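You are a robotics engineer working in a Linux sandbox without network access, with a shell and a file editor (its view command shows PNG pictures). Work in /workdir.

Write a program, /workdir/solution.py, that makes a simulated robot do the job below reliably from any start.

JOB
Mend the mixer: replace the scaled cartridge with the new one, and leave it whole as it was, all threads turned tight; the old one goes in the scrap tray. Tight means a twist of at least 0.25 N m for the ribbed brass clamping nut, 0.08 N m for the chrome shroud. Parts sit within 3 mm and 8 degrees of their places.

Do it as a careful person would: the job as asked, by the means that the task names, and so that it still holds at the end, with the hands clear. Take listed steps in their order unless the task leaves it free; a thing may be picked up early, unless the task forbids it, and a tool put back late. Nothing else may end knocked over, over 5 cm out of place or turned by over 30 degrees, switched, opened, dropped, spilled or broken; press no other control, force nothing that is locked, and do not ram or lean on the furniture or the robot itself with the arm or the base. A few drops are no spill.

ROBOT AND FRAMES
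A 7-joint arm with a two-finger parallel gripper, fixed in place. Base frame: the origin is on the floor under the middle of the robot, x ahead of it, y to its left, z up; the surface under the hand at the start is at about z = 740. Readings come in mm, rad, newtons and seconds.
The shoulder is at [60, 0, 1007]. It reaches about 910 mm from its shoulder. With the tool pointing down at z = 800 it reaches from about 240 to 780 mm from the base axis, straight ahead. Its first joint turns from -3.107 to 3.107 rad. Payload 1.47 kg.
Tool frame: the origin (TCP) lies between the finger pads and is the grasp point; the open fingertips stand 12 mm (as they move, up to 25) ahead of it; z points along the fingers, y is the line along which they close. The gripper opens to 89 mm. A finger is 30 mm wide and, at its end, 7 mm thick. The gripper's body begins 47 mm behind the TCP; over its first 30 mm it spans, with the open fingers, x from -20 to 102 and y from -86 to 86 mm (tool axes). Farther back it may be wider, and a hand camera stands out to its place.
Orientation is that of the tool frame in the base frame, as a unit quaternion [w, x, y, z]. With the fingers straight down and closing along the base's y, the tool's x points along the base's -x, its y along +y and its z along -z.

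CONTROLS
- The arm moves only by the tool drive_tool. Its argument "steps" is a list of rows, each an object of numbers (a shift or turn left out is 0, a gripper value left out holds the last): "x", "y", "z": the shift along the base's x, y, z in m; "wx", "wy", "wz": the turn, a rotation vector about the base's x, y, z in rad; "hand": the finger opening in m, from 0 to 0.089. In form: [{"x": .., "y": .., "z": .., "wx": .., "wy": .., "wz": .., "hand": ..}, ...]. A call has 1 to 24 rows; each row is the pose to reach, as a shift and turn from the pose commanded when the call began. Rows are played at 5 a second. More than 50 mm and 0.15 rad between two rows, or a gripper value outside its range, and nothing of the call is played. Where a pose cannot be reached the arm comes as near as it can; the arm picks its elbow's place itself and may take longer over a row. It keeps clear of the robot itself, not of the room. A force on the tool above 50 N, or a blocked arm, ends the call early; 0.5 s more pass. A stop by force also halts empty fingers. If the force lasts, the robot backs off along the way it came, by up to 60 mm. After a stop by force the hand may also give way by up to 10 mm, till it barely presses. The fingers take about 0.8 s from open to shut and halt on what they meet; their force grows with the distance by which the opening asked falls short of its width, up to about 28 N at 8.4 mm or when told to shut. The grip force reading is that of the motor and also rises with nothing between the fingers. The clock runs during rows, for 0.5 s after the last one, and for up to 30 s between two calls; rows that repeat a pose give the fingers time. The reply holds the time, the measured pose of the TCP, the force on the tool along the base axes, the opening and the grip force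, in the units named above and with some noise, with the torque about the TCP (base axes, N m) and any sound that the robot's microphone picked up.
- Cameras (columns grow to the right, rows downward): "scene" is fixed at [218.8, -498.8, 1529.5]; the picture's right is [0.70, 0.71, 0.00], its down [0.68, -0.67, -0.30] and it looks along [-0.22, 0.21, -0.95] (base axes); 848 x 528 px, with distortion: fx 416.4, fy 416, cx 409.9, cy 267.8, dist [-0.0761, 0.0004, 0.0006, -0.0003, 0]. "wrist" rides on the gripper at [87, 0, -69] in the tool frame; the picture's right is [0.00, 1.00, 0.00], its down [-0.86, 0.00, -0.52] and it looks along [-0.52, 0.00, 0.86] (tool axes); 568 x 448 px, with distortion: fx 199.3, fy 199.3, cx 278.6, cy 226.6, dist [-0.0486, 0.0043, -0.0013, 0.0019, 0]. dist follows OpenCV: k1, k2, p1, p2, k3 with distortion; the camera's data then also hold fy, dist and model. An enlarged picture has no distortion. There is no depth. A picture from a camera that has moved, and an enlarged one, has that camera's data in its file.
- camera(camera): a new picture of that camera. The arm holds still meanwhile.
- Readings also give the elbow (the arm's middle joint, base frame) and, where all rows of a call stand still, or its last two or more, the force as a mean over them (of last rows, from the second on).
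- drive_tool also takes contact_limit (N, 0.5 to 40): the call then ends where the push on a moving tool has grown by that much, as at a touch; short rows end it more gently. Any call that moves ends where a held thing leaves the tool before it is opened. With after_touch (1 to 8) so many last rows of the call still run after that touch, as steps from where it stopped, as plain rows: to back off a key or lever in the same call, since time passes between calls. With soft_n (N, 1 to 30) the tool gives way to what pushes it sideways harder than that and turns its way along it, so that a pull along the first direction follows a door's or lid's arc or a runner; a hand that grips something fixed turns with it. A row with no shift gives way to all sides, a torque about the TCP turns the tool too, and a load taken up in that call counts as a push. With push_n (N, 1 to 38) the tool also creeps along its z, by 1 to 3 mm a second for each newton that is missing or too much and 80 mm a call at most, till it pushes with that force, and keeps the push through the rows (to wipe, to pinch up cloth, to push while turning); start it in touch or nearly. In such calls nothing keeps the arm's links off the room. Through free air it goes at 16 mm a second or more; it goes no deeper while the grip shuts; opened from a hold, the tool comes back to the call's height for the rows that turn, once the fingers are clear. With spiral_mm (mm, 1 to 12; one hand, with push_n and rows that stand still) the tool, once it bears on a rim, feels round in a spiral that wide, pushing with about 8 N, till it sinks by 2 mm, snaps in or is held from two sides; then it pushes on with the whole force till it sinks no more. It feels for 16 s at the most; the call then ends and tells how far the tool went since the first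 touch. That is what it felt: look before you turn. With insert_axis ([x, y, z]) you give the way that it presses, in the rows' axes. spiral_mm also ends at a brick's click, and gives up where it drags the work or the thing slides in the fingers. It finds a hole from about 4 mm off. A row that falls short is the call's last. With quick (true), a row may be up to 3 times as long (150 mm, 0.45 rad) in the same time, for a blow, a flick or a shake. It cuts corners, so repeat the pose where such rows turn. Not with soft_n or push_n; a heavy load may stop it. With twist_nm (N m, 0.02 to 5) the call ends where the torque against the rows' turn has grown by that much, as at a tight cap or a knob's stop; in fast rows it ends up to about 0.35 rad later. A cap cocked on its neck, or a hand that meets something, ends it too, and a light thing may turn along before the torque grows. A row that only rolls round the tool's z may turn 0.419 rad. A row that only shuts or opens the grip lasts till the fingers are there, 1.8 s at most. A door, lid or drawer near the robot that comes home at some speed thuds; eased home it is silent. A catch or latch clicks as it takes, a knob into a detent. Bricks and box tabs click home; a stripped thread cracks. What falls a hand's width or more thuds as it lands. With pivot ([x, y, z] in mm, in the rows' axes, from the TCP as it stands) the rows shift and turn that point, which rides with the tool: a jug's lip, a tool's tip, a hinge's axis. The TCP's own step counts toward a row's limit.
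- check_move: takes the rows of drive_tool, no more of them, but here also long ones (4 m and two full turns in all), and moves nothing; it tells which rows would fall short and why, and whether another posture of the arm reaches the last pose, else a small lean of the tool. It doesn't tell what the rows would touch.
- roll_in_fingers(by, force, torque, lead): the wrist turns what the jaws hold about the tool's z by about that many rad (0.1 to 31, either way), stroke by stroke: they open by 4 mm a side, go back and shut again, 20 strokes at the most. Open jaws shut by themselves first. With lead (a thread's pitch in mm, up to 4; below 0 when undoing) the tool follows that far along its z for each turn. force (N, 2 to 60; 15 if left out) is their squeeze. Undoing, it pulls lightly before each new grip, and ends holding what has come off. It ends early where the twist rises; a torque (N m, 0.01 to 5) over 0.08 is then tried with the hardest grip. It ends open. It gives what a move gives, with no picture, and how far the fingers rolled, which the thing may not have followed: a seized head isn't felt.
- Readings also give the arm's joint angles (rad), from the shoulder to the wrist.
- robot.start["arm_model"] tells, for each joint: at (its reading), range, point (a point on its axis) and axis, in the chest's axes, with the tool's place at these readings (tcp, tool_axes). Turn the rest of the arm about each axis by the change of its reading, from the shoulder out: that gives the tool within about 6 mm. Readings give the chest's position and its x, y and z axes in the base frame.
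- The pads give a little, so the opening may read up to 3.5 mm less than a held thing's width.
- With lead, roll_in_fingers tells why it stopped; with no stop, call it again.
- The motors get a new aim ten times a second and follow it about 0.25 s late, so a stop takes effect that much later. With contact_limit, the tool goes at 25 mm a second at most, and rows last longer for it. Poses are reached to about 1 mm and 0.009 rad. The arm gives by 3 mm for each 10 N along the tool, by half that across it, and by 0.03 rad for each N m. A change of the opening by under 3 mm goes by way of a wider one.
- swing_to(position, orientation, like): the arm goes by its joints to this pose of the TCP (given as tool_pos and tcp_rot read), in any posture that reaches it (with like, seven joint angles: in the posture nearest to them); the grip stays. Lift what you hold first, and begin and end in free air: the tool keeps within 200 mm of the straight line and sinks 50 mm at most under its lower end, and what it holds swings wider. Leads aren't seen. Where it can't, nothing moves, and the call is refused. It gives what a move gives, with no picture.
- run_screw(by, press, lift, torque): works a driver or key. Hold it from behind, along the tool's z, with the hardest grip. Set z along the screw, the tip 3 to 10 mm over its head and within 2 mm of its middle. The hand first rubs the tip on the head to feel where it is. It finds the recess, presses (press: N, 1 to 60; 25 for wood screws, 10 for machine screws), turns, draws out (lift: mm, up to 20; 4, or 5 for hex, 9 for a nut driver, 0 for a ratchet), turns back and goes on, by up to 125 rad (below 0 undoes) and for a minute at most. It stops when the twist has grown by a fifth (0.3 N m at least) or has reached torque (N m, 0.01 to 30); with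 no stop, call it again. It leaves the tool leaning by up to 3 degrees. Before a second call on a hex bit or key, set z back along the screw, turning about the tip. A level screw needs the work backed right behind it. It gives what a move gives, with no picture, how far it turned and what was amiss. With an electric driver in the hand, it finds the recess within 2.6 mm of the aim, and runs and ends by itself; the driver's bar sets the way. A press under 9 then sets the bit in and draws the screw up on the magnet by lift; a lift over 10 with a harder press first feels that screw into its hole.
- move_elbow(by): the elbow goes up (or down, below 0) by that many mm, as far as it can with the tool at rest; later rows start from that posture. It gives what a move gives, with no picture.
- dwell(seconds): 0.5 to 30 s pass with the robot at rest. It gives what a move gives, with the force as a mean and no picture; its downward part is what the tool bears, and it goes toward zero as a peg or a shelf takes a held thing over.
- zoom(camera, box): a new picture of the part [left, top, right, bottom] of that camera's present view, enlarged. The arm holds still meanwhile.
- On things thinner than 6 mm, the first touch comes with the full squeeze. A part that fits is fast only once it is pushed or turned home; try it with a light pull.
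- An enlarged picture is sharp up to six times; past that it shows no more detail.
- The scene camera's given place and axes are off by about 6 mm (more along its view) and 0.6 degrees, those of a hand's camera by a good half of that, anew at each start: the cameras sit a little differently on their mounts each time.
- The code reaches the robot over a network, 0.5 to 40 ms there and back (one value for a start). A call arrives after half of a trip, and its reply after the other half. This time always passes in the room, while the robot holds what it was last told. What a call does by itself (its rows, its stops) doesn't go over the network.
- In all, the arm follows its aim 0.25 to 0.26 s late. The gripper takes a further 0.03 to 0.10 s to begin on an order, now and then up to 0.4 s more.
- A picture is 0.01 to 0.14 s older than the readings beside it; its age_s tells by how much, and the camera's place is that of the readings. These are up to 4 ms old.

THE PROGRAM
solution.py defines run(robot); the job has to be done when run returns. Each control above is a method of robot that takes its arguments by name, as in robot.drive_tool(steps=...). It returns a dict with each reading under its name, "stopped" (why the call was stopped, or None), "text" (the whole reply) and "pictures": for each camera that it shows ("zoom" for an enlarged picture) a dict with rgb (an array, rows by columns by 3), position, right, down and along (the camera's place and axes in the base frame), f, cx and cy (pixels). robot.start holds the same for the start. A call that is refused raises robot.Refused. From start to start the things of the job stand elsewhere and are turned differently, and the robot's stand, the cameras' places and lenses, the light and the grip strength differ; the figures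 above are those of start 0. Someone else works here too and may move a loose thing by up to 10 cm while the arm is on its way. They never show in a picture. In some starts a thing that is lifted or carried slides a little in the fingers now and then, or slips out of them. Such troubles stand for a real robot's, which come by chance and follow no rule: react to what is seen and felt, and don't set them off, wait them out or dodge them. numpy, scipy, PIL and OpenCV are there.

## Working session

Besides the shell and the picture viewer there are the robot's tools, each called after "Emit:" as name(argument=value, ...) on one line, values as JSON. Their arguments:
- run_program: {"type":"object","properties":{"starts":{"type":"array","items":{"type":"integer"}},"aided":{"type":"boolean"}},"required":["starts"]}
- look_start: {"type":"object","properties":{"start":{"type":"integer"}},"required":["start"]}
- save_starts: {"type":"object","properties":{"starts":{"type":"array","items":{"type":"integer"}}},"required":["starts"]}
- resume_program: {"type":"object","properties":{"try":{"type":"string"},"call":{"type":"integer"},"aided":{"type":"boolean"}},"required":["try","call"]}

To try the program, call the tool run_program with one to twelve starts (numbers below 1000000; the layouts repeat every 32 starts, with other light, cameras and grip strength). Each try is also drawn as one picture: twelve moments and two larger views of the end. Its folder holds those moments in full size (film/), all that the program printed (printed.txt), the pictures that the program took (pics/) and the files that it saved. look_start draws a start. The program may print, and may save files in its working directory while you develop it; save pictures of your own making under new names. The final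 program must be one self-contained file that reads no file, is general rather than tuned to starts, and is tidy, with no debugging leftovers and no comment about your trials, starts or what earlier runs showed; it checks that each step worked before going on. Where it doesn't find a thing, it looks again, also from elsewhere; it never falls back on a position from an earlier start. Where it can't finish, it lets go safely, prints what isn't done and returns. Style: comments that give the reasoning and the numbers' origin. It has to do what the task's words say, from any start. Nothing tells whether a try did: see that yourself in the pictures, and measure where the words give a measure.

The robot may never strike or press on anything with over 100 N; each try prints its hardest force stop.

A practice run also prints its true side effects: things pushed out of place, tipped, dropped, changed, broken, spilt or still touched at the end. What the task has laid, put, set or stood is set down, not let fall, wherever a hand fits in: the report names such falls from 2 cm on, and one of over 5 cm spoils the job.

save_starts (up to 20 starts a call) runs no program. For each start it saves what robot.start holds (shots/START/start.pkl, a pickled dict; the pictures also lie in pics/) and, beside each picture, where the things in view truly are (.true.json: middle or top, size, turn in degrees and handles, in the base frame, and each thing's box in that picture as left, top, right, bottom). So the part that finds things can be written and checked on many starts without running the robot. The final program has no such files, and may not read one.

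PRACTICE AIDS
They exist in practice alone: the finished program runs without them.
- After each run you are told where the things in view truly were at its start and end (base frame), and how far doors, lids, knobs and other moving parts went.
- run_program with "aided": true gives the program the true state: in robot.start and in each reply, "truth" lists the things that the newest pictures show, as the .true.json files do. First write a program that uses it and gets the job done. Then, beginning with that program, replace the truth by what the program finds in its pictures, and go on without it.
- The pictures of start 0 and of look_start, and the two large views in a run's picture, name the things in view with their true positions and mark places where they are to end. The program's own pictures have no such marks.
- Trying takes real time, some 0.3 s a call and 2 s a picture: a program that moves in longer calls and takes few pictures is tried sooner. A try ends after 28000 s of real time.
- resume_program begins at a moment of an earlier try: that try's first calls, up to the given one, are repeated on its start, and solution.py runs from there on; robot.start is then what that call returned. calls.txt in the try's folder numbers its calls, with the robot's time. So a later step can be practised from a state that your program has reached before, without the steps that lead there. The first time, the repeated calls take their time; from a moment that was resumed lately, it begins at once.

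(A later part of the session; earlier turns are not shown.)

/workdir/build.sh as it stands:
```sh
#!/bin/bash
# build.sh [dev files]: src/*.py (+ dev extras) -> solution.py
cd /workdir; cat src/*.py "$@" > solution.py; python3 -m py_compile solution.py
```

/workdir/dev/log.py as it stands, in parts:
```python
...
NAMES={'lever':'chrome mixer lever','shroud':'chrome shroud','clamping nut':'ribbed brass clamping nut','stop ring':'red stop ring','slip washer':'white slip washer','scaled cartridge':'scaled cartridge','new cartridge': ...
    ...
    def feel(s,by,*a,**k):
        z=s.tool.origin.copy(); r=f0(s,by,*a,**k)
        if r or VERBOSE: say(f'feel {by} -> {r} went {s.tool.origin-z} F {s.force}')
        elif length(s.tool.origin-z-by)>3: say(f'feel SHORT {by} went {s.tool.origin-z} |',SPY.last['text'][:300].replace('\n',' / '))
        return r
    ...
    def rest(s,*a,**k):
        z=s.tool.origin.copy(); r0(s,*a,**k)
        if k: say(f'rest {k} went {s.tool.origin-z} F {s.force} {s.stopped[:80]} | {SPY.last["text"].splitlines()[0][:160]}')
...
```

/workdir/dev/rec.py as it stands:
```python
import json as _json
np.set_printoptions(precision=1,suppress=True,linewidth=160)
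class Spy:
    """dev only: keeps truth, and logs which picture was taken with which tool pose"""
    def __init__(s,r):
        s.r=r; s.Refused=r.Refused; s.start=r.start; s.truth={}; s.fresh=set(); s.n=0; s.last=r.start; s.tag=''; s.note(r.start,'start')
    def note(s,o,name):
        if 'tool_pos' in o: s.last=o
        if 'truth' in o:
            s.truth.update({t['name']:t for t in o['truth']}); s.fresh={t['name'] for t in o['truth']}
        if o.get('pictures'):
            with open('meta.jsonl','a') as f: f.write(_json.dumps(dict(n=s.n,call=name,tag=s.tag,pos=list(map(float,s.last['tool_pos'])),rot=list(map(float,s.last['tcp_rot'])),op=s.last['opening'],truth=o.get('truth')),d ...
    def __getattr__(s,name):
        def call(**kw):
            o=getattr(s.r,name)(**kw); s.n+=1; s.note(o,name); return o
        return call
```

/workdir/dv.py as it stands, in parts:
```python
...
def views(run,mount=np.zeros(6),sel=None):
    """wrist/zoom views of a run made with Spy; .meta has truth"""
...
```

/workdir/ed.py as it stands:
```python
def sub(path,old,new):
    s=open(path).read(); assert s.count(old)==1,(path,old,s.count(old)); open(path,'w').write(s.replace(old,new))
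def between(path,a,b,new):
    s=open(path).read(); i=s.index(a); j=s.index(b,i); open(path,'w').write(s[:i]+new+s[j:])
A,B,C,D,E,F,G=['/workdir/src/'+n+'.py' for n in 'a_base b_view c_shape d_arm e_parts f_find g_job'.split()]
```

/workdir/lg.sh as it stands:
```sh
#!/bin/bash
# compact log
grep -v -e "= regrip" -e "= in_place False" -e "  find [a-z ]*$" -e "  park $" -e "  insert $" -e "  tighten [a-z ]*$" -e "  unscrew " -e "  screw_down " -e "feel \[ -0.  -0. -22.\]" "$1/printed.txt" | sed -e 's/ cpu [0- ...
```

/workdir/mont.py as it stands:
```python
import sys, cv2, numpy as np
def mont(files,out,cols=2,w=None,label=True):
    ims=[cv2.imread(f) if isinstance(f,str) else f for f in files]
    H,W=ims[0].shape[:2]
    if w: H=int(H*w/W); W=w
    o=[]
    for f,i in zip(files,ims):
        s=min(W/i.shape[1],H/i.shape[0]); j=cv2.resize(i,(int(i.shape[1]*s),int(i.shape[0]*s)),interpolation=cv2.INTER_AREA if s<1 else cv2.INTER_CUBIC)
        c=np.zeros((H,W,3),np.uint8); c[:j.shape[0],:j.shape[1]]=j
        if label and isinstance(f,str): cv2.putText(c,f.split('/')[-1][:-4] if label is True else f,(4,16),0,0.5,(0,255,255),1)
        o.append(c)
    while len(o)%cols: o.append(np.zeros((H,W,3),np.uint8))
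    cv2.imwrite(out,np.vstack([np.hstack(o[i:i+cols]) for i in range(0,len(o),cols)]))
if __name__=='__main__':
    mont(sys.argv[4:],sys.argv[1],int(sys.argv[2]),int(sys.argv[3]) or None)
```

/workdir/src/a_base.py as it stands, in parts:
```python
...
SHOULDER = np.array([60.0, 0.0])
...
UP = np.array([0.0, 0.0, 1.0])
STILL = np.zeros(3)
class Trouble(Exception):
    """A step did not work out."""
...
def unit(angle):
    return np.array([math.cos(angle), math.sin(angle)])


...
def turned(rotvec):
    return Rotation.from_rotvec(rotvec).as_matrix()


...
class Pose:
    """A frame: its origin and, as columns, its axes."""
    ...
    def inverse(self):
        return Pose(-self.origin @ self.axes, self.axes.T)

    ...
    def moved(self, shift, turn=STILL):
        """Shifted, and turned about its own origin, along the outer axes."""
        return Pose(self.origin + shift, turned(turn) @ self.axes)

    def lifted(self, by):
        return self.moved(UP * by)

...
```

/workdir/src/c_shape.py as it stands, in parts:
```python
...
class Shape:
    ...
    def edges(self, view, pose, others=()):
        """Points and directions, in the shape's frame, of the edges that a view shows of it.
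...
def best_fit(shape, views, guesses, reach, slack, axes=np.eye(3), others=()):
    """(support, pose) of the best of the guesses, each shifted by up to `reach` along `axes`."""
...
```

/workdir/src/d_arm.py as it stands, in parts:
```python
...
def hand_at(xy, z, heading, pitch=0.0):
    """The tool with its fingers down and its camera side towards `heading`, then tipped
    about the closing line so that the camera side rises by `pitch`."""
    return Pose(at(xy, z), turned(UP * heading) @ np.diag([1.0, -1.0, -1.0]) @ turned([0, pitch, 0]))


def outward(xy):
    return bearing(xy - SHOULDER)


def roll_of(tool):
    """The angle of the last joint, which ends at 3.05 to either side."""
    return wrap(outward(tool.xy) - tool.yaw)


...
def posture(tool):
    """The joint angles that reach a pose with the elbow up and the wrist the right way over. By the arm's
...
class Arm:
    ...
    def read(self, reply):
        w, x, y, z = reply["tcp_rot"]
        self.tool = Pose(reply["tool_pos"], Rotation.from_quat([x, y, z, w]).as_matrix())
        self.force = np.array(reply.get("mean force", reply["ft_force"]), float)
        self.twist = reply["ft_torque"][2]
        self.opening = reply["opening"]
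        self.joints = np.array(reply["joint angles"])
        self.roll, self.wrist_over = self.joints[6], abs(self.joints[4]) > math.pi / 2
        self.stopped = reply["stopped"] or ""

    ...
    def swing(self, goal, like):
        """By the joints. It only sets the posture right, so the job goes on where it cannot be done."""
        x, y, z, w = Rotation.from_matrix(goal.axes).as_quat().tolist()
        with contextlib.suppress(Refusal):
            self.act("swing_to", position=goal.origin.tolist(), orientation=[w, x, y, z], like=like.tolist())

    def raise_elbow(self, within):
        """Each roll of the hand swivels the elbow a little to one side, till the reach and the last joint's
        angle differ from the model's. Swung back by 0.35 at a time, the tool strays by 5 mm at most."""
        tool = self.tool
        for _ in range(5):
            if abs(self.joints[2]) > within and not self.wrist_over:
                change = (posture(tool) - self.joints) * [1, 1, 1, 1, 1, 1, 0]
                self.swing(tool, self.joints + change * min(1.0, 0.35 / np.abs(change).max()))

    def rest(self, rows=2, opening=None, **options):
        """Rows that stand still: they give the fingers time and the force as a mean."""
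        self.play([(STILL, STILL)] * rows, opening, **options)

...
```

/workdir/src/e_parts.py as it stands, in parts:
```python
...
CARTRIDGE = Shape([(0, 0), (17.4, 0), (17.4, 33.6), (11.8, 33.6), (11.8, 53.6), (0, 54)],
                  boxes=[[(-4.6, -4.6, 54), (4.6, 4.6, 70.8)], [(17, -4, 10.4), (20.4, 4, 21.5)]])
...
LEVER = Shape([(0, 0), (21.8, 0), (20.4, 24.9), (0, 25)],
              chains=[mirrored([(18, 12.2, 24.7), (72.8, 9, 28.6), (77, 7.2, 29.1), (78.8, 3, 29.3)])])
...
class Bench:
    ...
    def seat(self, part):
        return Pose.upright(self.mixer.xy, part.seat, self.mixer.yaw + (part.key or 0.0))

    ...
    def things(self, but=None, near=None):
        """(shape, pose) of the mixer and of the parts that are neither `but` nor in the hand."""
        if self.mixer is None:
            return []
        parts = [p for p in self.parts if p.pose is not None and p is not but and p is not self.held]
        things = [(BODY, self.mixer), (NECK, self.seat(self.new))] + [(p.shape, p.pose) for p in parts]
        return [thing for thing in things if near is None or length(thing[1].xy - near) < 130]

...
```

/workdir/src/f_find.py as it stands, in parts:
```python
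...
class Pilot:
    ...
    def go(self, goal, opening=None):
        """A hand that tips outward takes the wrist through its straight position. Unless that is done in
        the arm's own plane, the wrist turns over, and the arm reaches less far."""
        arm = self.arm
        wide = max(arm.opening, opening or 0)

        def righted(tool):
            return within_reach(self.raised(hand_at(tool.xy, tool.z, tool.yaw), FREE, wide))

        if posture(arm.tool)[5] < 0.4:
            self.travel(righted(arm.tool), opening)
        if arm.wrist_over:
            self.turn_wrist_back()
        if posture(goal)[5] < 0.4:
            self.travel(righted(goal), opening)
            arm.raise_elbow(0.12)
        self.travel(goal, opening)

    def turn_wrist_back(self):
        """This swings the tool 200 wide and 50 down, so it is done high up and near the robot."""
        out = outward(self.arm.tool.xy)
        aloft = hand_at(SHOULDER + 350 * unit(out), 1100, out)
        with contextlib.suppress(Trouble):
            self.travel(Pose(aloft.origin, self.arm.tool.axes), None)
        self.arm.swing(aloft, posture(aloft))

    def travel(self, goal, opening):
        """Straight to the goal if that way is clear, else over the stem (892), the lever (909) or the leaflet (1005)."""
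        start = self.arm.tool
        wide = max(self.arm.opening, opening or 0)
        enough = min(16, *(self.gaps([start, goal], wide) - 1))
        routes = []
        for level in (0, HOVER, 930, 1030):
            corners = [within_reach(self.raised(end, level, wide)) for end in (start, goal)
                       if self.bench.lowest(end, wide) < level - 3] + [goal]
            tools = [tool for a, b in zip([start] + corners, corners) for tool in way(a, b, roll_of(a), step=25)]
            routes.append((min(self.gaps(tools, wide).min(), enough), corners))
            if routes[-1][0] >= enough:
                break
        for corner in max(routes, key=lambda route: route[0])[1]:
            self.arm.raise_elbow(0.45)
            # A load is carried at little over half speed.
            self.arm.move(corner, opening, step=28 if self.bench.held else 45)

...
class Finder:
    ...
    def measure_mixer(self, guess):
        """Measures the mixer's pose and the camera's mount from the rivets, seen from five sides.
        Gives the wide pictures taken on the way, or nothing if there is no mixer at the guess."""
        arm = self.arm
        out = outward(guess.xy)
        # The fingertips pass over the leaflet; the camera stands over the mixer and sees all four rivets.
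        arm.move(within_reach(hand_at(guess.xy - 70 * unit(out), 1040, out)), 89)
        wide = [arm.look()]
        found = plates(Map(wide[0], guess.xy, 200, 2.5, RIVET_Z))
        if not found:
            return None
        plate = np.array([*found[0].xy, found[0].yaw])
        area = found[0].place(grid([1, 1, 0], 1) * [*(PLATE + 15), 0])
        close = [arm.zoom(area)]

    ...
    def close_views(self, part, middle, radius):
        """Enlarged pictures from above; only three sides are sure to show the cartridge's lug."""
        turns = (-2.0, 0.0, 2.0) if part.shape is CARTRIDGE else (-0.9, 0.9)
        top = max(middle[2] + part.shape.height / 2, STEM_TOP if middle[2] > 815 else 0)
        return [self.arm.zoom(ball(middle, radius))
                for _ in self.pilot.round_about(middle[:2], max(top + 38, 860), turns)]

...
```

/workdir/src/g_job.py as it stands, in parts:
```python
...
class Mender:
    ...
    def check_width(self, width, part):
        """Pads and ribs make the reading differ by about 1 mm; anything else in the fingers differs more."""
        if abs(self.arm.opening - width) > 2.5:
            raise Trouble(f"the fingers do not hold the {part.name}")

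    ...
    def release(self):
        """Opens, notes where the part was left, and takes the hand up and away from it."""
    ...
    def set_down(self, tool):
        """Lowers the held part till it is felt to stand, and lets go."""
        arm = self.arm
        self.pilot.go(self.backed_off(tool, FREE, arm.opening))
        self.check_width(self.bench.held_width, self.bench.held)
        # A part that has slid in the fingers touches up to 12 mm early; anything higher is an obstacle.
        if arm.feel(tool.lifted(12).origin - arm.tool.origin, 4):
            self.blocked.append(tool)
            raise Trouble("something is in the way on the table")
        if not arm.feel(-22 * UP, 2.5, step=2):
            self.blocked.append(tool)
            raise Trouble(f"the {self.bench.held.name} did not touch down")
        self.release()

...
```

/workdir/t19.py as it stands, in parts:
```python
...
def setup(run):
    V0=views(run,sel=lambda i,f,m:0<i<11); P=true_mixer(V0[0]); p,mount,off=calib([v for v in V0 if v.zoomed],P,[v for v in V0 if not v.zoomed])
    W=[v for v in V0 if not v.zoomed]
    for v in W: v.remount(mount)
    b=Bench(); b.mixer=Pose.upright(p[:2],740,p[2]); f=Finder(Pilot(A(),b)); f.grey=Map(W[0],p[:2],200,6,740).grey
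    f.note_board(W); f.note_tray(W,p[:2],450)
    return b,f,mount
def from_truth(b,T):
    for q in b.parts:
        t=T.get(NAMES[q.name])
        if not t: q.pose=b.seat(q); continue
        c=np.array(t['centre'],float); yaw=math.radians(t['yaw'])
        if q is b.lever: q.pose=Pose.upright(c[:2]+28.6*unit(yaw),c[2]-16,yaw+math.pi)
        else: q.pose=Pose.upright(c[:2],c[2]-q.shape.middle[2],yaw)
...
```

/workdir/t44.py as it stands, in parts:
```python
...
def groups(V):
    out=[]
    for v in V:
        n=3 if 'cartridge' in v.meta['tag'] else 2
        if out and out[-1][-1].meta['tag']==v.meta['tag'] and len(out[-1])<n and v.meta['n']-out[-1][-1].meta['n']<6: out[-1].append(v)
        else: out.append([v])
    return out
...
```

```bash
cd /workdir && cat > t50.py <<'E'
from t44 import *
for run in sys.argv[1:]:
    b,f,mount=setup(run)
    V=views(run,mount,sel=lambda i,fn,m:'zoom' in fn and m['tag'].startswith('look_on_mixer lever'))
    for g in groups(V):
        part=b.lever; from_truth(b,g[-1].truth); seat=b.seat(part); others=b.things(but=part,near=seat.xy); t=g[-1].truth[NAMES['lever']]
        out=[]
        for sag,slack in ((0,0.05),(0.05,0.02),(0.05,0)):
            s0=seat@Pose(STILL,turned([0,sag,0]))
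            seats=[s0.moved(STILL,UP*k*0.1/3) for k in range(-6,7)]
            s,p=best_fit(LEVER,g,seats,[1,1,3],[1,1,2,0,slack,0.1],seat.axes,others)
            out.append(f"{s:.2f} {(seat.inverse()@p).origin.round(1)} t{math.degrees(p.tilt):.1f}")
        print(run[5:],t['centre'][2],t.get('tilt'),' | '.join(out),flush=True)
E
for r in data/028_start{0,2,6,8,9,11,12} data/032_*; do echo $r; done | xargs -P4 -n1 python3 t50.py; nproc
```

```text
2Traceback (most recent call last):
  File "/workdir/t50.py", line 3, in <module>
    b,f,mount=setup(run)
              ~~~~~^^^^^
  File "/workdir/t19.py", line 6, in setup
    V0=views(run,sel=lambda i,f,m:0<i<11); P=true_mixer(V0[0]); p,mount,off=calib([v for v in V0 if v.zoomed],P,[v for v in V0 if not v.zoomed])
  File "/workdir/dv.py", line 12, in views
    meta=[json.loads(l) for l in open(f'{root}/{run}/meta.jsonl')]
                                 ~~~~^^^^^^^^^^^^^^^^^^^^^^^^^^^^
FileNotFoundError: [Errno 2] No such file or directory: 'runs/data/028_start2/meta.jsonl'
Traceback (most recent call last):
  File "/workdir/t50.py", line 3, in <module>
    b,f,mount=setup(run)
              ~~~~~^^^^^
  File "/workdir/t19.py", line 6, in setup
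    V0=views(run,sel=lambda i,f,m:0<i<11); P=true_mixer(V0[0]); p,mount,off=calib([v for v in V0 if v.zoomed],P,[v for v in V0 if not v.zoomed])
  File "/workdir/dv.py", line 12, in views
    meta=[json.loads(l) for l in open(f'{root}/{run}/meta.jsonl')]
                                 ~~~~^^^^^^^^^^^^^^^^^^^^^^^^^^^^
FileNotFoundError: [Errno 2] No such file or directory: 'runs/data/028_start8/meta.jsonl'
Traceback (most recent call last):
  File "/workdir/t50.py", line 3, in <module>
    b,f,mount=setup(run)
              ~~~~~^^^^^
  File "/workdir/t19.py", line 6, in setup
    V0=views(run,sel=lambda i,f,m:0<i<11); P=true_mixer(V0[0]); p,mount,off=calib([v for v in V0 if v.zoomed],P,[v for v in V0 if not v.zoomed])
  File "/workdir/dv.py", line 12, in views
    meta=[json.loads(l) for l in open(f'{root}/{run}/meta.jsonl')]
                                 ~~~~^^^^^^^^^^^^^^^^^^^^^^^^^^^^
FileNotFoundError: [Errno 2] No such file or directory: 'runs/data/028_start6/meta.jsonl'
Traceback (most recent call last):
  File "/workdir/t50.py", line 3, in <module>
    b,f,mount=setup(run)
              ~~~~~^^^^^
  File "/workdir/t19.py", line 6, in setup
    V0=views(run,sel=lambda i,f,m:0<i<11); P=true_mixer(V0[0]); p,mount,off=calib([v for v in V0 if v.zoomed],P,[v for v in V0 if not v.zoomed])
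  File "/workdir/dv.py", line 12, in views
    meta=[json.loads(l) for l in open(f'{root}/{run}/meta.jsonl')]
                                 ~~~~^^^^^^^^^^^^^^^^^^^^^^^^^^^^
FileNotFoundError: [Errno 2] No such file or directory: 'runs/data/028_start0/meta.jsonl'
Traceback (most recent call last):
  File "/workdir/t50.py", line 3, in <module>
    b,f,mount=setup(run)
              ~~~~~^^^^^
  File "/workdir/t19.py", line 6, in setup
    V0=views(run,sel=lambda i,f,m:0<i<11); P=true_mixer(V0[0]); p,mount,off=calib([v for v in V0 if v.zoomed],P,[v for v in V0 if not v.zoomed])
  File "/workdir/dv.py", line 12, in views
    meta=[json.loads(l) for l in open(f'{root}/{run}/meta.jsonl')]
                                 ~~~~^^^^^^^^^^^^^^^^^^^^^^^^^^^^
FileNotFoundError: [Errno 2] No such file or directory: 'runs/data/028_start12/meta.jsonl'
Traceback (most recent call last):
  File "/workdir/t50.py", line 3, in <module>
    b,f,mount=setup(run)
              ~~~~~^^^^^
  File "/workdir/t19.py", line 6, in setup
    V0=views(run,sel=lambda i,f,m:0<i<11); P=true_mixer(V0[0]); p,mount,off=calib([v for v in V0 if v.zoomed],P,[v for v in V0 if not v.zoomed])
  File "/workdir/dv.py", line 12, in views
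    meta=[json.loads(l) for l in open(f'{root}/{run}/meta.jsonl')]
                                 ~~~~^^^^^^^^^^^^^^^^^^^^^^^^^^^^
FileNotFoundError: [Errno 2] No such file or directory: 'runs/data/032_start13/meta.jsonl'
Traceback (most recent call last):
  File "/workdir/t50.py", line 3, in <module>
    b,f,mount=setup(run)
              ~~~~~^^^^^
  File "/workdir/t19.py", line 6, in setup
    V0=views(run,sel=lambda i,f,m:0<i<11); P=true_mixer(V0[0]); p,mount,off=calib([v for v in V0 if v.zoomed],P,[v for v in V0 if not v.zoomed])
  File "/workdir/dv.py", line 12, in views
    meta=[json.loads(l) for l in open(f'{root}/{run}/meta.jsonl')]
                                 ~~~~^^^^^^^^^^^^^^^^^^^^^^^^^^^^
FileNotFoundError: [Errno 2] No such file or directory: 'runs/data/028_start11/meta.jsonl'
Traceback (most recent call last):
  File "/workdir/t50.py", line 3, in <module>
    b,f,mount=setup(run)
              ~~~~~^^^^^
  File "/workdir/t19.py", line 6, in setup
    V0=views(run,sel=lambda i,f,m:0<i<11); P=true_mixer(V0[0]); p,mount,off=calib([v for v in V0 if v.zoomed],P,[v for v in V0 if not v.zoomed])
  File "/workdir/dv.py", line 12, in views
    meta=[json.loads(l) for l in open(f'{root}/{run}/meta.jsonl')]
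                                 ~~~~^^^^^^^^^^^^^^^^^^^^^^^^^^^^
FileNotFoundError: [Errno 2] No such file or directory: 'runs/data/028_start9/meta.jsonl'
Traceback (most recent call last):
  File "/workdir/t50.py", line 3, in <module>
    b,f,mount=setup(run)
              ~~~~~^^^^^
  File "/workdir/t19.py", line 6, in setup
    V0=views(run,sel=lambda i,f,m:0<i<11); P=true_mixer(V0[0]); p,mount,off=calib([v for v in V0 if v.zoomed],P,[v for v in V0 if not v.zoomed])
  File "/workdir/dv.py", line 12, in views
    meta=[json.loads(l) for l in open(f'{root}/{run}/meta.jsonl')]
                                 ~~~~^^^^^^^^^^^^^^^^^^^^^^^^^^^^
FileNotFoundError: [Errno 2] No such file or directory: 'runs/data/032_start16/meta.jsonl'
Traceback (most recent call last):
  File "/workdir/t50.py", line 3, in <module>
    b,f,mount=setup(run)
              ~~~~~^^^^^
  File "/workdir/t19.py", line 6, in setup
    V0=views(run,sel=lambda i,f,m:0<i<11); P=true_mixer(V0[0]); p,mount,off=calib([v for v in V0 if v.zoomed],P,[v for v in V0 if not v.zoomed])
  File "/workdir/dv.py", line 12, in views
    meta=[json.loads(l) for l in open(f'{root}/{run}/meta.jsonl')]
                                 ~~~~^^^^^^^^^^^^^^^^^^^^^^^^^^^^
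FileNotFoundError: [Errno 2] No such file or directory: 'runs/data/032_start17/meta.jsonl'
Traceback (most recent call last):
  File "/workdir/t50.py", line 3, in <module>
    b,f,mount=setup(run)
              ~~~~~^^^^^
  File "/workdir/t19.py", line 6, in setup
    V0=views(run,sel=lambda i,f,m:0<i<11); P=true_mixer(V0[0]); p,mount,off=calib([v for v in V0 if v.zoomed],P,[v for v in V0 if not v.zoomed])
  File "/workdir/dv.py", line 12, in views
    meta=[json.loads(l) for l in open(f'{root}/{run}/meta.jsonl')]
                                 ~~~~^^^^^^^^^^^^^^^^^^^^^^^^^^^^
FileNotFoundError: [Errno 2] No such file or directory: 'runs/data/032_start14/meta.jsonl'
Traceback (most recent call last):
  File "/workdir/t50.py", line 3, in <module>
    b,f,mount=setup(run)
              ~~~~~^^^^^
  File "/workdir/t19.py", line 6, in setup
    V0=views(run,sel=lambda i,f,m:0<i<11); P=true_mixer(V0[0]); p,mount,off=calib([v for v in V0 if v.zoomed],P,[v for v in V0 if not v.zoomed])
  File "/workdir/dv.py", line 12, in views
    meta=[json.loads(l) for l in open(f'{root}/{run}/meta.jsonl')]
                                 ~~~~^^^^^^^^^^^^^^^^^^^^^^^^^^^^
FileNotFoundError: [Errno 2] No such file or directory: 'runs/data/032_start15/meta.jsonl'
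Traceback (most recent call last):
  File "/workdir/t50.py", line 3, in <module>
    b,f,mount=setup(run)
              ~~~~~^^^^^
  File "/workdir/t19.py", line 6, in setup
    V0=views(run,sel=lambda i,f,m:0<i<11); P=true_mixer(V0[0]); p,mount,off=calib([v for v in V0 if v.zoomed],P,[v for v in V0 if not v.zoomed])
  File "/workdir/dv.py", line 12, in views
    meta=[json.loads(l) for l in open(f'{root}/{run}/meta.jsonl')]
                                 ~~~~^^^^^^^^^^^^^^^^^^^^^^^^^^^^
FileNotFoundError: [Errno 2] No such file or directory: 'runs/data/032_start18/meta.jsonl'
```

```bash
cd /workdir && cat dv.py; for r in 028_start{0,2,6,8,9,11,12} 032_start{13,14,15,16,17,18}; do echo $r; done | xargs -P2 -n1 python3 t50.py 2>&1 | tail -20
```

```text
import json, glob, cv2, numpy as np, math, os, sys
np.set_printoptions(precision=2,suppress=True,linewidth=170)
for _f in sorted(glob.glob('/workdir/src/*.py')): exec(compile(open(_f).read(),_f,'exec'))
from mont import mont
def load(f):
    p=json.load(open(f[:-4]+'.json')); p={k:(np.array(v,float) if isinstance(v,list) else v) for k,v in p.items()}
    p['rgb']=cv2.imread(f)[...,::-1].copy(); p['file']=f; return p
def pics(run,kind='*'): return [load(f) for f in sorted(glob.glob(f'runs/{run}/pics/*_{kind}.png'))]
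def views(run,mount=np.zeros(6),sel=None):
    """wrist/zoom views of a run made with Spy; .meta has truth"""
    root='data' if os.path.exists(f'data/{run}') else 'runs'
    meta=[json.loads(l) for l in open(f'{root}/{run}/meta.jsonl')]
    fs=[f for f in sorted(glob.glob(f'{root}/{run}/pics/*.png'),key=lambda f:int(os.path.basename(f).split('_')[0])) if not f.endswith('000_scene.png')]
    assert len(fs)==len(meta),(len(fs),len(meta))
    out=[];truth={}
    for i,(f,m) in enumerate(zip(fs,meta)):
        truth={**truth,**{t['name']:t for t in m['truth'] or []}}
        if i==0: w,x,y,z=m['rot']; eye=Pose(m['pos'],Rotation.from_quat([x,y,z,w]).as_matrix()).inverse()@camera_frame(load(f))
        if sel and not sel(i,f,m): continue
        w,x,y,z=m['rot']; tool=Pose(m['pos'],Rotation.from_quat([x,y,z,w]).as_matrix())
        p=load(f); c=camera_frame(p); v=View(p,c,mount) if 'scene' in f else View(p,tool@eye,mount,tool,m['op']); v.meta=m; v.file=f; v.truth=truth; v.zoomed='zoom' in f; out.append(v)
    return out
def bgr(v): return cv2.imread(v.file)
SURVEYS=sorted(os.path.basename(d) for d in glob.glob('data/016_*'))
def true_mixer(v):
    t=v.truth['chrome shroud']; return np.array([*t['centre'][:2],math.radians(t['yaw']+180)])

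def draw(im,v,shape,pose,col=(0,255,0),others=(),k=1):
    p,_=shape.edges(v,pose,others)
    for u in v.project(pose.place(p)): cv2.circle(im,(int((u[0]+.5)*k*16-8),int((u[1]+.5)*k*16-8)),10,col,-1,cv2.LINE_AA,4)
    return im
def calib(V,P,W=()):
    mount=np.zeros(6)
    for within,reach in ((12,0),(3,3),(2,1.2)):
        S=[(v,k,px) for v in V for k,r in enumerate(rivet_places(P)) if (px:=find_rivet(v,r,within)) is not None]
        T=[sight_fingertips(v,reach) for v in W if reach]
        P,mount,off=fit_plate(S,T,P)
        for v in (*V,*W): v.remount(mount)
    calib.T=T
    return P,mount,off
tart0 891.0 3 0.66 [-0.3 -0.4  0.4] t1.5 | 0.64 [-0.7 -0.4  0.5] t3.3 | 0.63 [-0.5 -0.4  0.5] t2.9
tart2 891.0 3 0.61 [-0.3  0.2  0.7] t0.3 | 0.62 [-0.8  0.1  0.6] t3.3 | 0.62 [-0.6  0.1  0.7] t2.9
tart6 891.0 3 0.64 [-0.4  0.3  0.4] t0.3 | 0.67 [-0.7  0.3  0.3] t2.9 | 0.67 [-0.7  0.4  0.3] t2.9
tart8 891.0 3 0.67 [0.2 0.1 1.3] t0.6 | 0.63 [-0.7  0.3  0.5] t2.9 | 0.63 [-0.7  0.4  0.5] t2.9
tart9 891.0 3 0.67 [0.2 0.7 0.1] t1.0 | 0.67 [-0.1  0.6  0.2] t3.3 | 0.68 [-0.1  0.6  0.3] t2.9
tart11 891.0 3 0.64 [-0.4  0.1  0.1] t0.3 | 0.64 [-0.6  0.1  0.2] t3.4 | 0.64 [-0.7 -0.   0.4] t2.9
tart12 891.0 3 0.67 [0.4 0.3 0.2] t1.5 | 0.65 [ 0.1 -0.1  0.6] t3.4 | 0.65 [ 0.  -0.1  0.4] t2.9
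tart13 891.0 3 0.67 [0.5 0.2 0.8] t0.5 | 0.63 [-0.   0.3  0.8] t2.9 | 0.63 [ 0.2 -0.   1.1] t2.9
tart14 891.0 3 0.71 [-0.4  0.3  0.1] t0.2 | 0.69 [-1.2  0.3 -0.1] t2.5 | 0.69 [-1.4  0.2 -0.2] t2.9
tart15 891.0 3 0.71 [ 0.5 -0.1  0.5] t1.4 | 0.68 [0.  0.2 0.4] t2.8 | 0.68 [-0.1  0.2  0.4] t2.9
tart16 891.0 3 0.60 [-0.8 -0.4  0.9] t0.5 | 0.60 [-0.4 -0.8  1.6] t3.0 | 0.63 [-0.4 -0.8  1.5] t2.9
tart17 891.0 3 0.66 [0.4 0.1 0.7] t1.0 | 0.63 [ 0.4 -0.9  2.2] t3.2 | 0.63 [ 0.5 -0.9  2.1] t2.9
tart18 891.0 3 0.67 [-0.8 -0.8  2.6] t0.3 | 0.66 [ 0.2 -0.4  1.2] t3.2 | 0.66 [ 0.3 -0.4  1.3] t2.9
tart18 891.0 3 0.69 [-0.4 -1.   1.8] t1.0 | 0.66 [-0.3 -0.5  1.1] t3.4 | 0.66 [-0.1 -0.6  1.2] t2.9
```

```bash
cd /workdir && grep -l "in the way on the table" runs/032_*/printed.txt; ./lg.sh runs/032_start15 200 | grep -v " turn -\?[0-9]" | grep -v "Tz:" | head -40;  ./lg.sh runs/032_start17 200 | head -14
```

```text
runs/032_start15/printed.txt
 0.0 #0 survey 
 30.4 #16 = candidates [array([618., -379.])]
 30.4 #16 = survey mixer [646.9 -222.8] 45.0 mount [1.8 -2.2 -0.2] tray [454.9 -333.8] new [617.7 -379.1] board [1042. -89.9] err [-0.1 0.2] 0.0
 30.4 #16 take_off lever True
 47.2 #17 swing [1.85, -0.84, -1.81, 1.46, -0.81, 1.47, -1.96] -> [1.85, -0.84, -1.81, 1.46, -0.81, 1.47, -1.96] moved 0.1 
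 48.0 #18 swing [1.85, -0.84, -1.81, 1.46, -0.81, 1.47, -1.96] -> [1.84, -0.86, -1.79, 1.46, -0.83, 1.48, -1.96] moved 0.2 
 48.7 #19 swing [1.84, -0.86, -1.79, 1.46, -0.83, 1.48, -1.96] -> [1.85, -0.86, -1.79, 1.46, -0.83, 1.48, -1.96] moved 0.2 
 49.4 #20 swing [1.85, -0.86, -1.79, 1.46, -0.83, 1.48, -1.96] -> [1.84, -0.87, -1.77, 1.45, -0.85, 1.49, -1.95] moved 0.1 
 50.1 #21 swing [1.84, -0.87, -1.77, 1.45, -0.85, 1.49, -1.95] -> [1.84, -0.89, -1.75, 1.45, -0.87, 1.5, -1.94] moved 0.4 
 56.8 #24 = pick op 43.1 tool [646.8 -223.1 901.6] tilt 0 roll -0.73
 59.4 #26 = look_in_hand 0.55 grip [0.3 -0. 26.] [647.3 -221.3 910.5] yaw 45.2 tilt 0.0 | err [-0.6 -0. 0.5] ttilt 3 dyaw 0.2
 62.6 #27 swing [2.11, -0.87, -2.02, 1.29, -0.77, 1.43, -0.76] -> [2.1, -0.9, -1.98, 1.28, -0.81, 1.45, -0.74] moved 0.3 
 63.4 #28 swing [2.1, -0.9, -1.98, 1.28, -0.81, 1.45, -0.74] -> [2.09, -0.92, -1.95, 1.28, -0.83, 1.46, -0.73] moved 0.4 
 64.1 #29 swing [2.09, -0.92, -1.95, 1.28, -0.83, 1.46, -0.73] -> [2.08, -0.93, -1.93, 1.28, -0.86, 1.48, -0.72] moved 0.4 
 64.8 #30 swing [2.08, -0.93, -1.93, 1.28, -0.86, 1.48, -0.72] -> [2.08, -0.93, -1.93, 1.28, -0.86, 1.48, -0.72] moved 0.2 
 65.5 #31 swing [2.08, -0.93, -1.93, 1.28, -0.86, 1.48, -0.72] -> [2.07, -0.95, -1.9, 1.28, -0.88, 1.49, -0.71] moved 0.1 
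 68.6 #33 swing [1.65, -0.83, -1.53, 1.92, -0.86, 1.37, -0.96] -> [1.65, -0.83, -1.53, 1.92, -0.86, 1.37, -0.96] moved 0.1 
 69.3 #34 swing [1.65, -0.83, -1.53, 1.92, -0.86, 1.37, -0.96] -> [1.64, -0.8, -1.55, 1.92, -0.83, 1.35, -0.98] moved 0.1 
 70.0 #35 swing [1.64, -0.8, -1.55, 1.92, -0.83, 1.35, -0.98] -> [1.64, -0.78, -1.56, 1.93, -0.82, 1.34, -0.99] moved 0.3 
 70.7 #36 swing [1.64, -0.78, -1.56, 1.93, -0.82, 1.34, -0.99] -> [1.64, -0.77, -1.57, 1.93, -0.8, 1.32, -1.0] moved 0.5 
 71.5 #37 swing [1.64, -0.77, -1.57, 1.93, -0.8, 1.32, -1.0] -> [1.64, -0.77, -1.57, 1.93, -0.8, 1.32, -1.0] moved 0.3 
 76.9 #39 feel [1.1 -0.5 -75.8] -> True went [2.5 -0.5 -65.2] F [0.1 -0.5 -0.4]
lever: something is in the way on the table
 76.9 #39 free_hand 
 83.6 #42 take_off lever False
 84.3 #43 swing [1.71, -0.84, -1.74, 2.03, -0.93, 1.15, -0.94] -> [1.71, -0.84, -1.74, 2.03, -0.93, 1.15, -0.94] moved 0.2 
 85.0 #44 swing [1.71, -0.84, -1.74, 2.03, -0.93, 1.15, -0.94] -> [1.71, -0.84, -1.74, 2.03, -0.93, 1.15, -0.94] moved 0.1 
 85.8 #45 swing [1.71, -0.84, -1.74, 2.03, -0.93, 1.15, -0.94] -> [1.71, -0.84, -1.74, 2.03, -0.93, 1.15, -0.94] moved 0.0 
 86.5 #46 swing [1.71, -0.84, -1.74, 2.03, -0.93, 1.15, -0.94] -> [1.71, -0.84, -1.74, 2.03, -0.93, 1.15, -0.94] moved 0.0 
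 87.2 #47 swing [1.71, -0.84, -1.74, 2.03, -0.93, 1.15, -0.94] -> [1.71, -0.82, -1.75, 2.03, -0.92, 1.14, -0.95] moved 0.2 
 90.4 #50 swing [1.74, -0.7, -1.81, 2.04, -0.79, 1.07, -0.35] -> [1.7, -0.82, -1.73, 2.03, -0.91, 1.16, -0.28] moved 0.4 
 91.1 #51 swing [1.7, -0.82, -1.73, 2.03, -0.91, 1.16, -0.28] -> [1.7, -0.82, -1.73, 2.03, -0.91, 1.16, -0.28] moved 0.3 
 91.8 #52 swing [1.7, -0.82, -1.73, 2.03, -0.91, 1.16, -0.28] -> [1.7, -0.82, -1.73, 2.03, -0.91, 1.16, -0.28] moved 0.1 
 92.5 #53 swing [1.7, -0.82, -1.73, 2.03, -0.91, 1.16, -0.28] -> [1.7, -0.82, -1.73, 2.03, -0.91, 1.16, -0.28] moved 0.1 
 93.2 #54 swing [1.7, -0.82, -1.73, 2.03, -0.91, 1.16, -0.28] -> [1.7, -0.82, -1.73, 2.03, -0.91, 1.16, -0.28] moved 0.1 
 97.6 #56 = look_on_table lever 0.69 [533.6 -121.5 740.] yaw 70.4 tilt 0.0 | err [0.2 0.4 0.] ttilt 0 dyaw 0.4
 97.6 #56 take_off shroud True
 109.9 #57 swing [1.84, -0.52, -1.97, 2.06, -0.58, 0.96, 1.31] -> [1.83, -0.53, -1.96, 2.06, -0.6, 0.97, 1.32] moved 0.1 
 110.6 #58 swing [1.83, -0.53, -1.96, 2.06, -0.6, 0.97, 1.32] -> [1.83, -0.53, -1.96, 2.05, -0.6, 0.97, 1.32] moved 0.2 
 111.3 #59 swing [1.83, -0.53, -1.96, 2.05, -0.6, 0.97, 1.32] -> [1.81, -0.54, -1.94, 2.05, -0.62, 0.98, 1.33] moved 0.4 
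 0.0 #0 survey 
 31.0 #16 = candidates [array([581., 194.])]
 31.0 #16 = survey mixer [614.9 300.1] 90.2 mount [2.1 6. -2.8] tray [695.9 66.1] new [580.6 193.8] board [838.8 704.9] err [-0.1 0.1] 0.2
 31.0 #16 take_off lever True
 55.6 #17 swing [-0.32, 0.71, 1.1, 1.43, -0.64, 1.39, -2.04] -> [-0.18, 0.59, 0.84, 1.44, -0.44, 1.31, -2.15] moved 0.6 
 56.6 #18 swing [-0.18, 0.59, 0.84, 1.44, -0.44, 1.31, -2.15] -> [0.03, 0.5, 0.53, 1.45, -0.26, 1.27, -2.26] moved 0.6 
 57.7 #19 swing [0.03, 0.5, 0.53, 1.45, -0.26, 1.27, -2.26] -> [0.27, 0.45, 0.22, 1.45, -0.1, 1.25, -2.35] moved 1.0 
 64.6 #22 = pick op 43.3 tool [614.8 300.7 900.9] tilt 0 roll -1.06
 67.1 #24 = look_in_hand 0.60 grip [-0.5 0. 25.2] [614.7 300.7 911.7] yaw 90.4 tilt 0.0 | err [-0.5 -0.7 0.7] ttilt 3 dyaw 0.4
 72.3 #25 SLIP lever from [614.6 301.3 936.9] at [464.2 299.2 936.5] the part slipped out of the fingers
 72.3 #25 TEXT ['heard: thud'] from [614.6 301.3 936.9] at [464.2 299.2 936.5]
lever: the part slipped out of the fingers
 72.3 #25 free_hand 
 75.6 #27 take_off lever False
```

```bash
cd /workdir && python3 - <<'E'
from ed import *
between(D,'    def raise_elbow(self','    def rest(self','''    def raise_elbow(self, within=0.45):
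        """Each move swivels the elbow a little to one side, till the reach and the last joint's angle
        differ from the model's. Swung back by 0.35 at a time, the tool strays by 5 mm at most.
        False where that does not help, for the shoulder or the wrist has turned over."""
        tool, swivel = self.tool, math.pi / 2
        while within < abs(self.joints[2]) < swivel - 0.05 and abs(self.joints[4]) < math.pi / 2:
            swivel = abs(self.joints[2])
            change = (posture(tool) - self.joints) * [1, 1, 1, 1, 1, 1, 0]
            self.swing(tool, self.joints + change * min(1.0, 0.35 / np.abs(change).max()))
        return abs(self.joints[2]) < 0.8 and abs(self.joints[4]) < math.pi / 2

''')
sub(D,'''        self.roll, self.wrist_over = self.joints[6], abs(self.joints[4]) > math.pi / 2
''','''        self.roll = self.joints[6]
''')
sub(F,'''        if arm.wrist_over:
            self.turn_wrist_back()
''','''        if not arm.raise_elbow():
            self.unwind(outward(arm.tool.xy))
''')
between(F,'    def turn_wrist_back','    def travel','''    def unwind(self, out):
        """Brings the arm into its plain posture, facing `out`. That may swing
        the tool 200 wide and 50 down, so it is done high up and near the robot."""
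        aloft = hand_at(SHOULDER + 350 * unit(out), 1100, out)
        with contextlib.suppress(Trouble):
            self.travel(hand_at(aloft.xy, aloft.z, out - roll_of(self.arm.tool)), None)
        self.arm.swing(aloft, posture(aloft))

''')
sub(F,'self.arm.raise_elbow(0.45)','self.arm.raise_elbow()')
sub(F,'''        out = outward(guess.xy)
''','''        out = outward(guess.xy)
        self.pilot.unwind(out)
''')
sub(F,'''        """Enlarged pictures from above; only three sides are sure to show the cartridge's lug."""
        turns = (-2.0, 0.0, 2.0) if part.shape is CARTRIDGE else (-0.9, 0.9)''','''        """Enlarged pictures from above. Two sides do for a round part; the cartridge's lug
        may hide from them, and the lever has too few sharp edges."""
        turns = (-0.9, 0.9) if part.key is None else (-2.0, 0.0, 2.0)''')
sub(G,'''        if arm.feel(tool.lifted(12).origin - arm.tool.origin, 4):
            self.blocked.append(tool)
            raise Trouble("something is in the way on the table")
        if not arm.feel(-22 * UP, 2.5, step=2):
            self.blocked.append(tool)
            raise Trouble(f"the {self.bench.held.name} did not touch down")
        self.release()''','''        if arm.feel(tool.lifted(12).origin - arm.tool.origin, 4) or not arm.feel(-22 * UP, 2.5, step=2):
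            # The jolt of a part that slips out may feel like a touch.
            self.check_width(self.bench.held_width, self.bench.held)
            self.blocked.append(tool)
            raise Trouble(f"the {self.bench.held.name} did not touch down where it should")
        self.release()''')
E
sed -i 's/^DROPS=.*/DROPS={"lever":1,"clamping nut":1,"shroud":1,"new cartridge":1,"stop ring":1,"slip washer":1,"scaled cartridge":1}/' dev/drop.py; ./build.sh dev/rec.py dev/log.py
```

```text
(no output)
```

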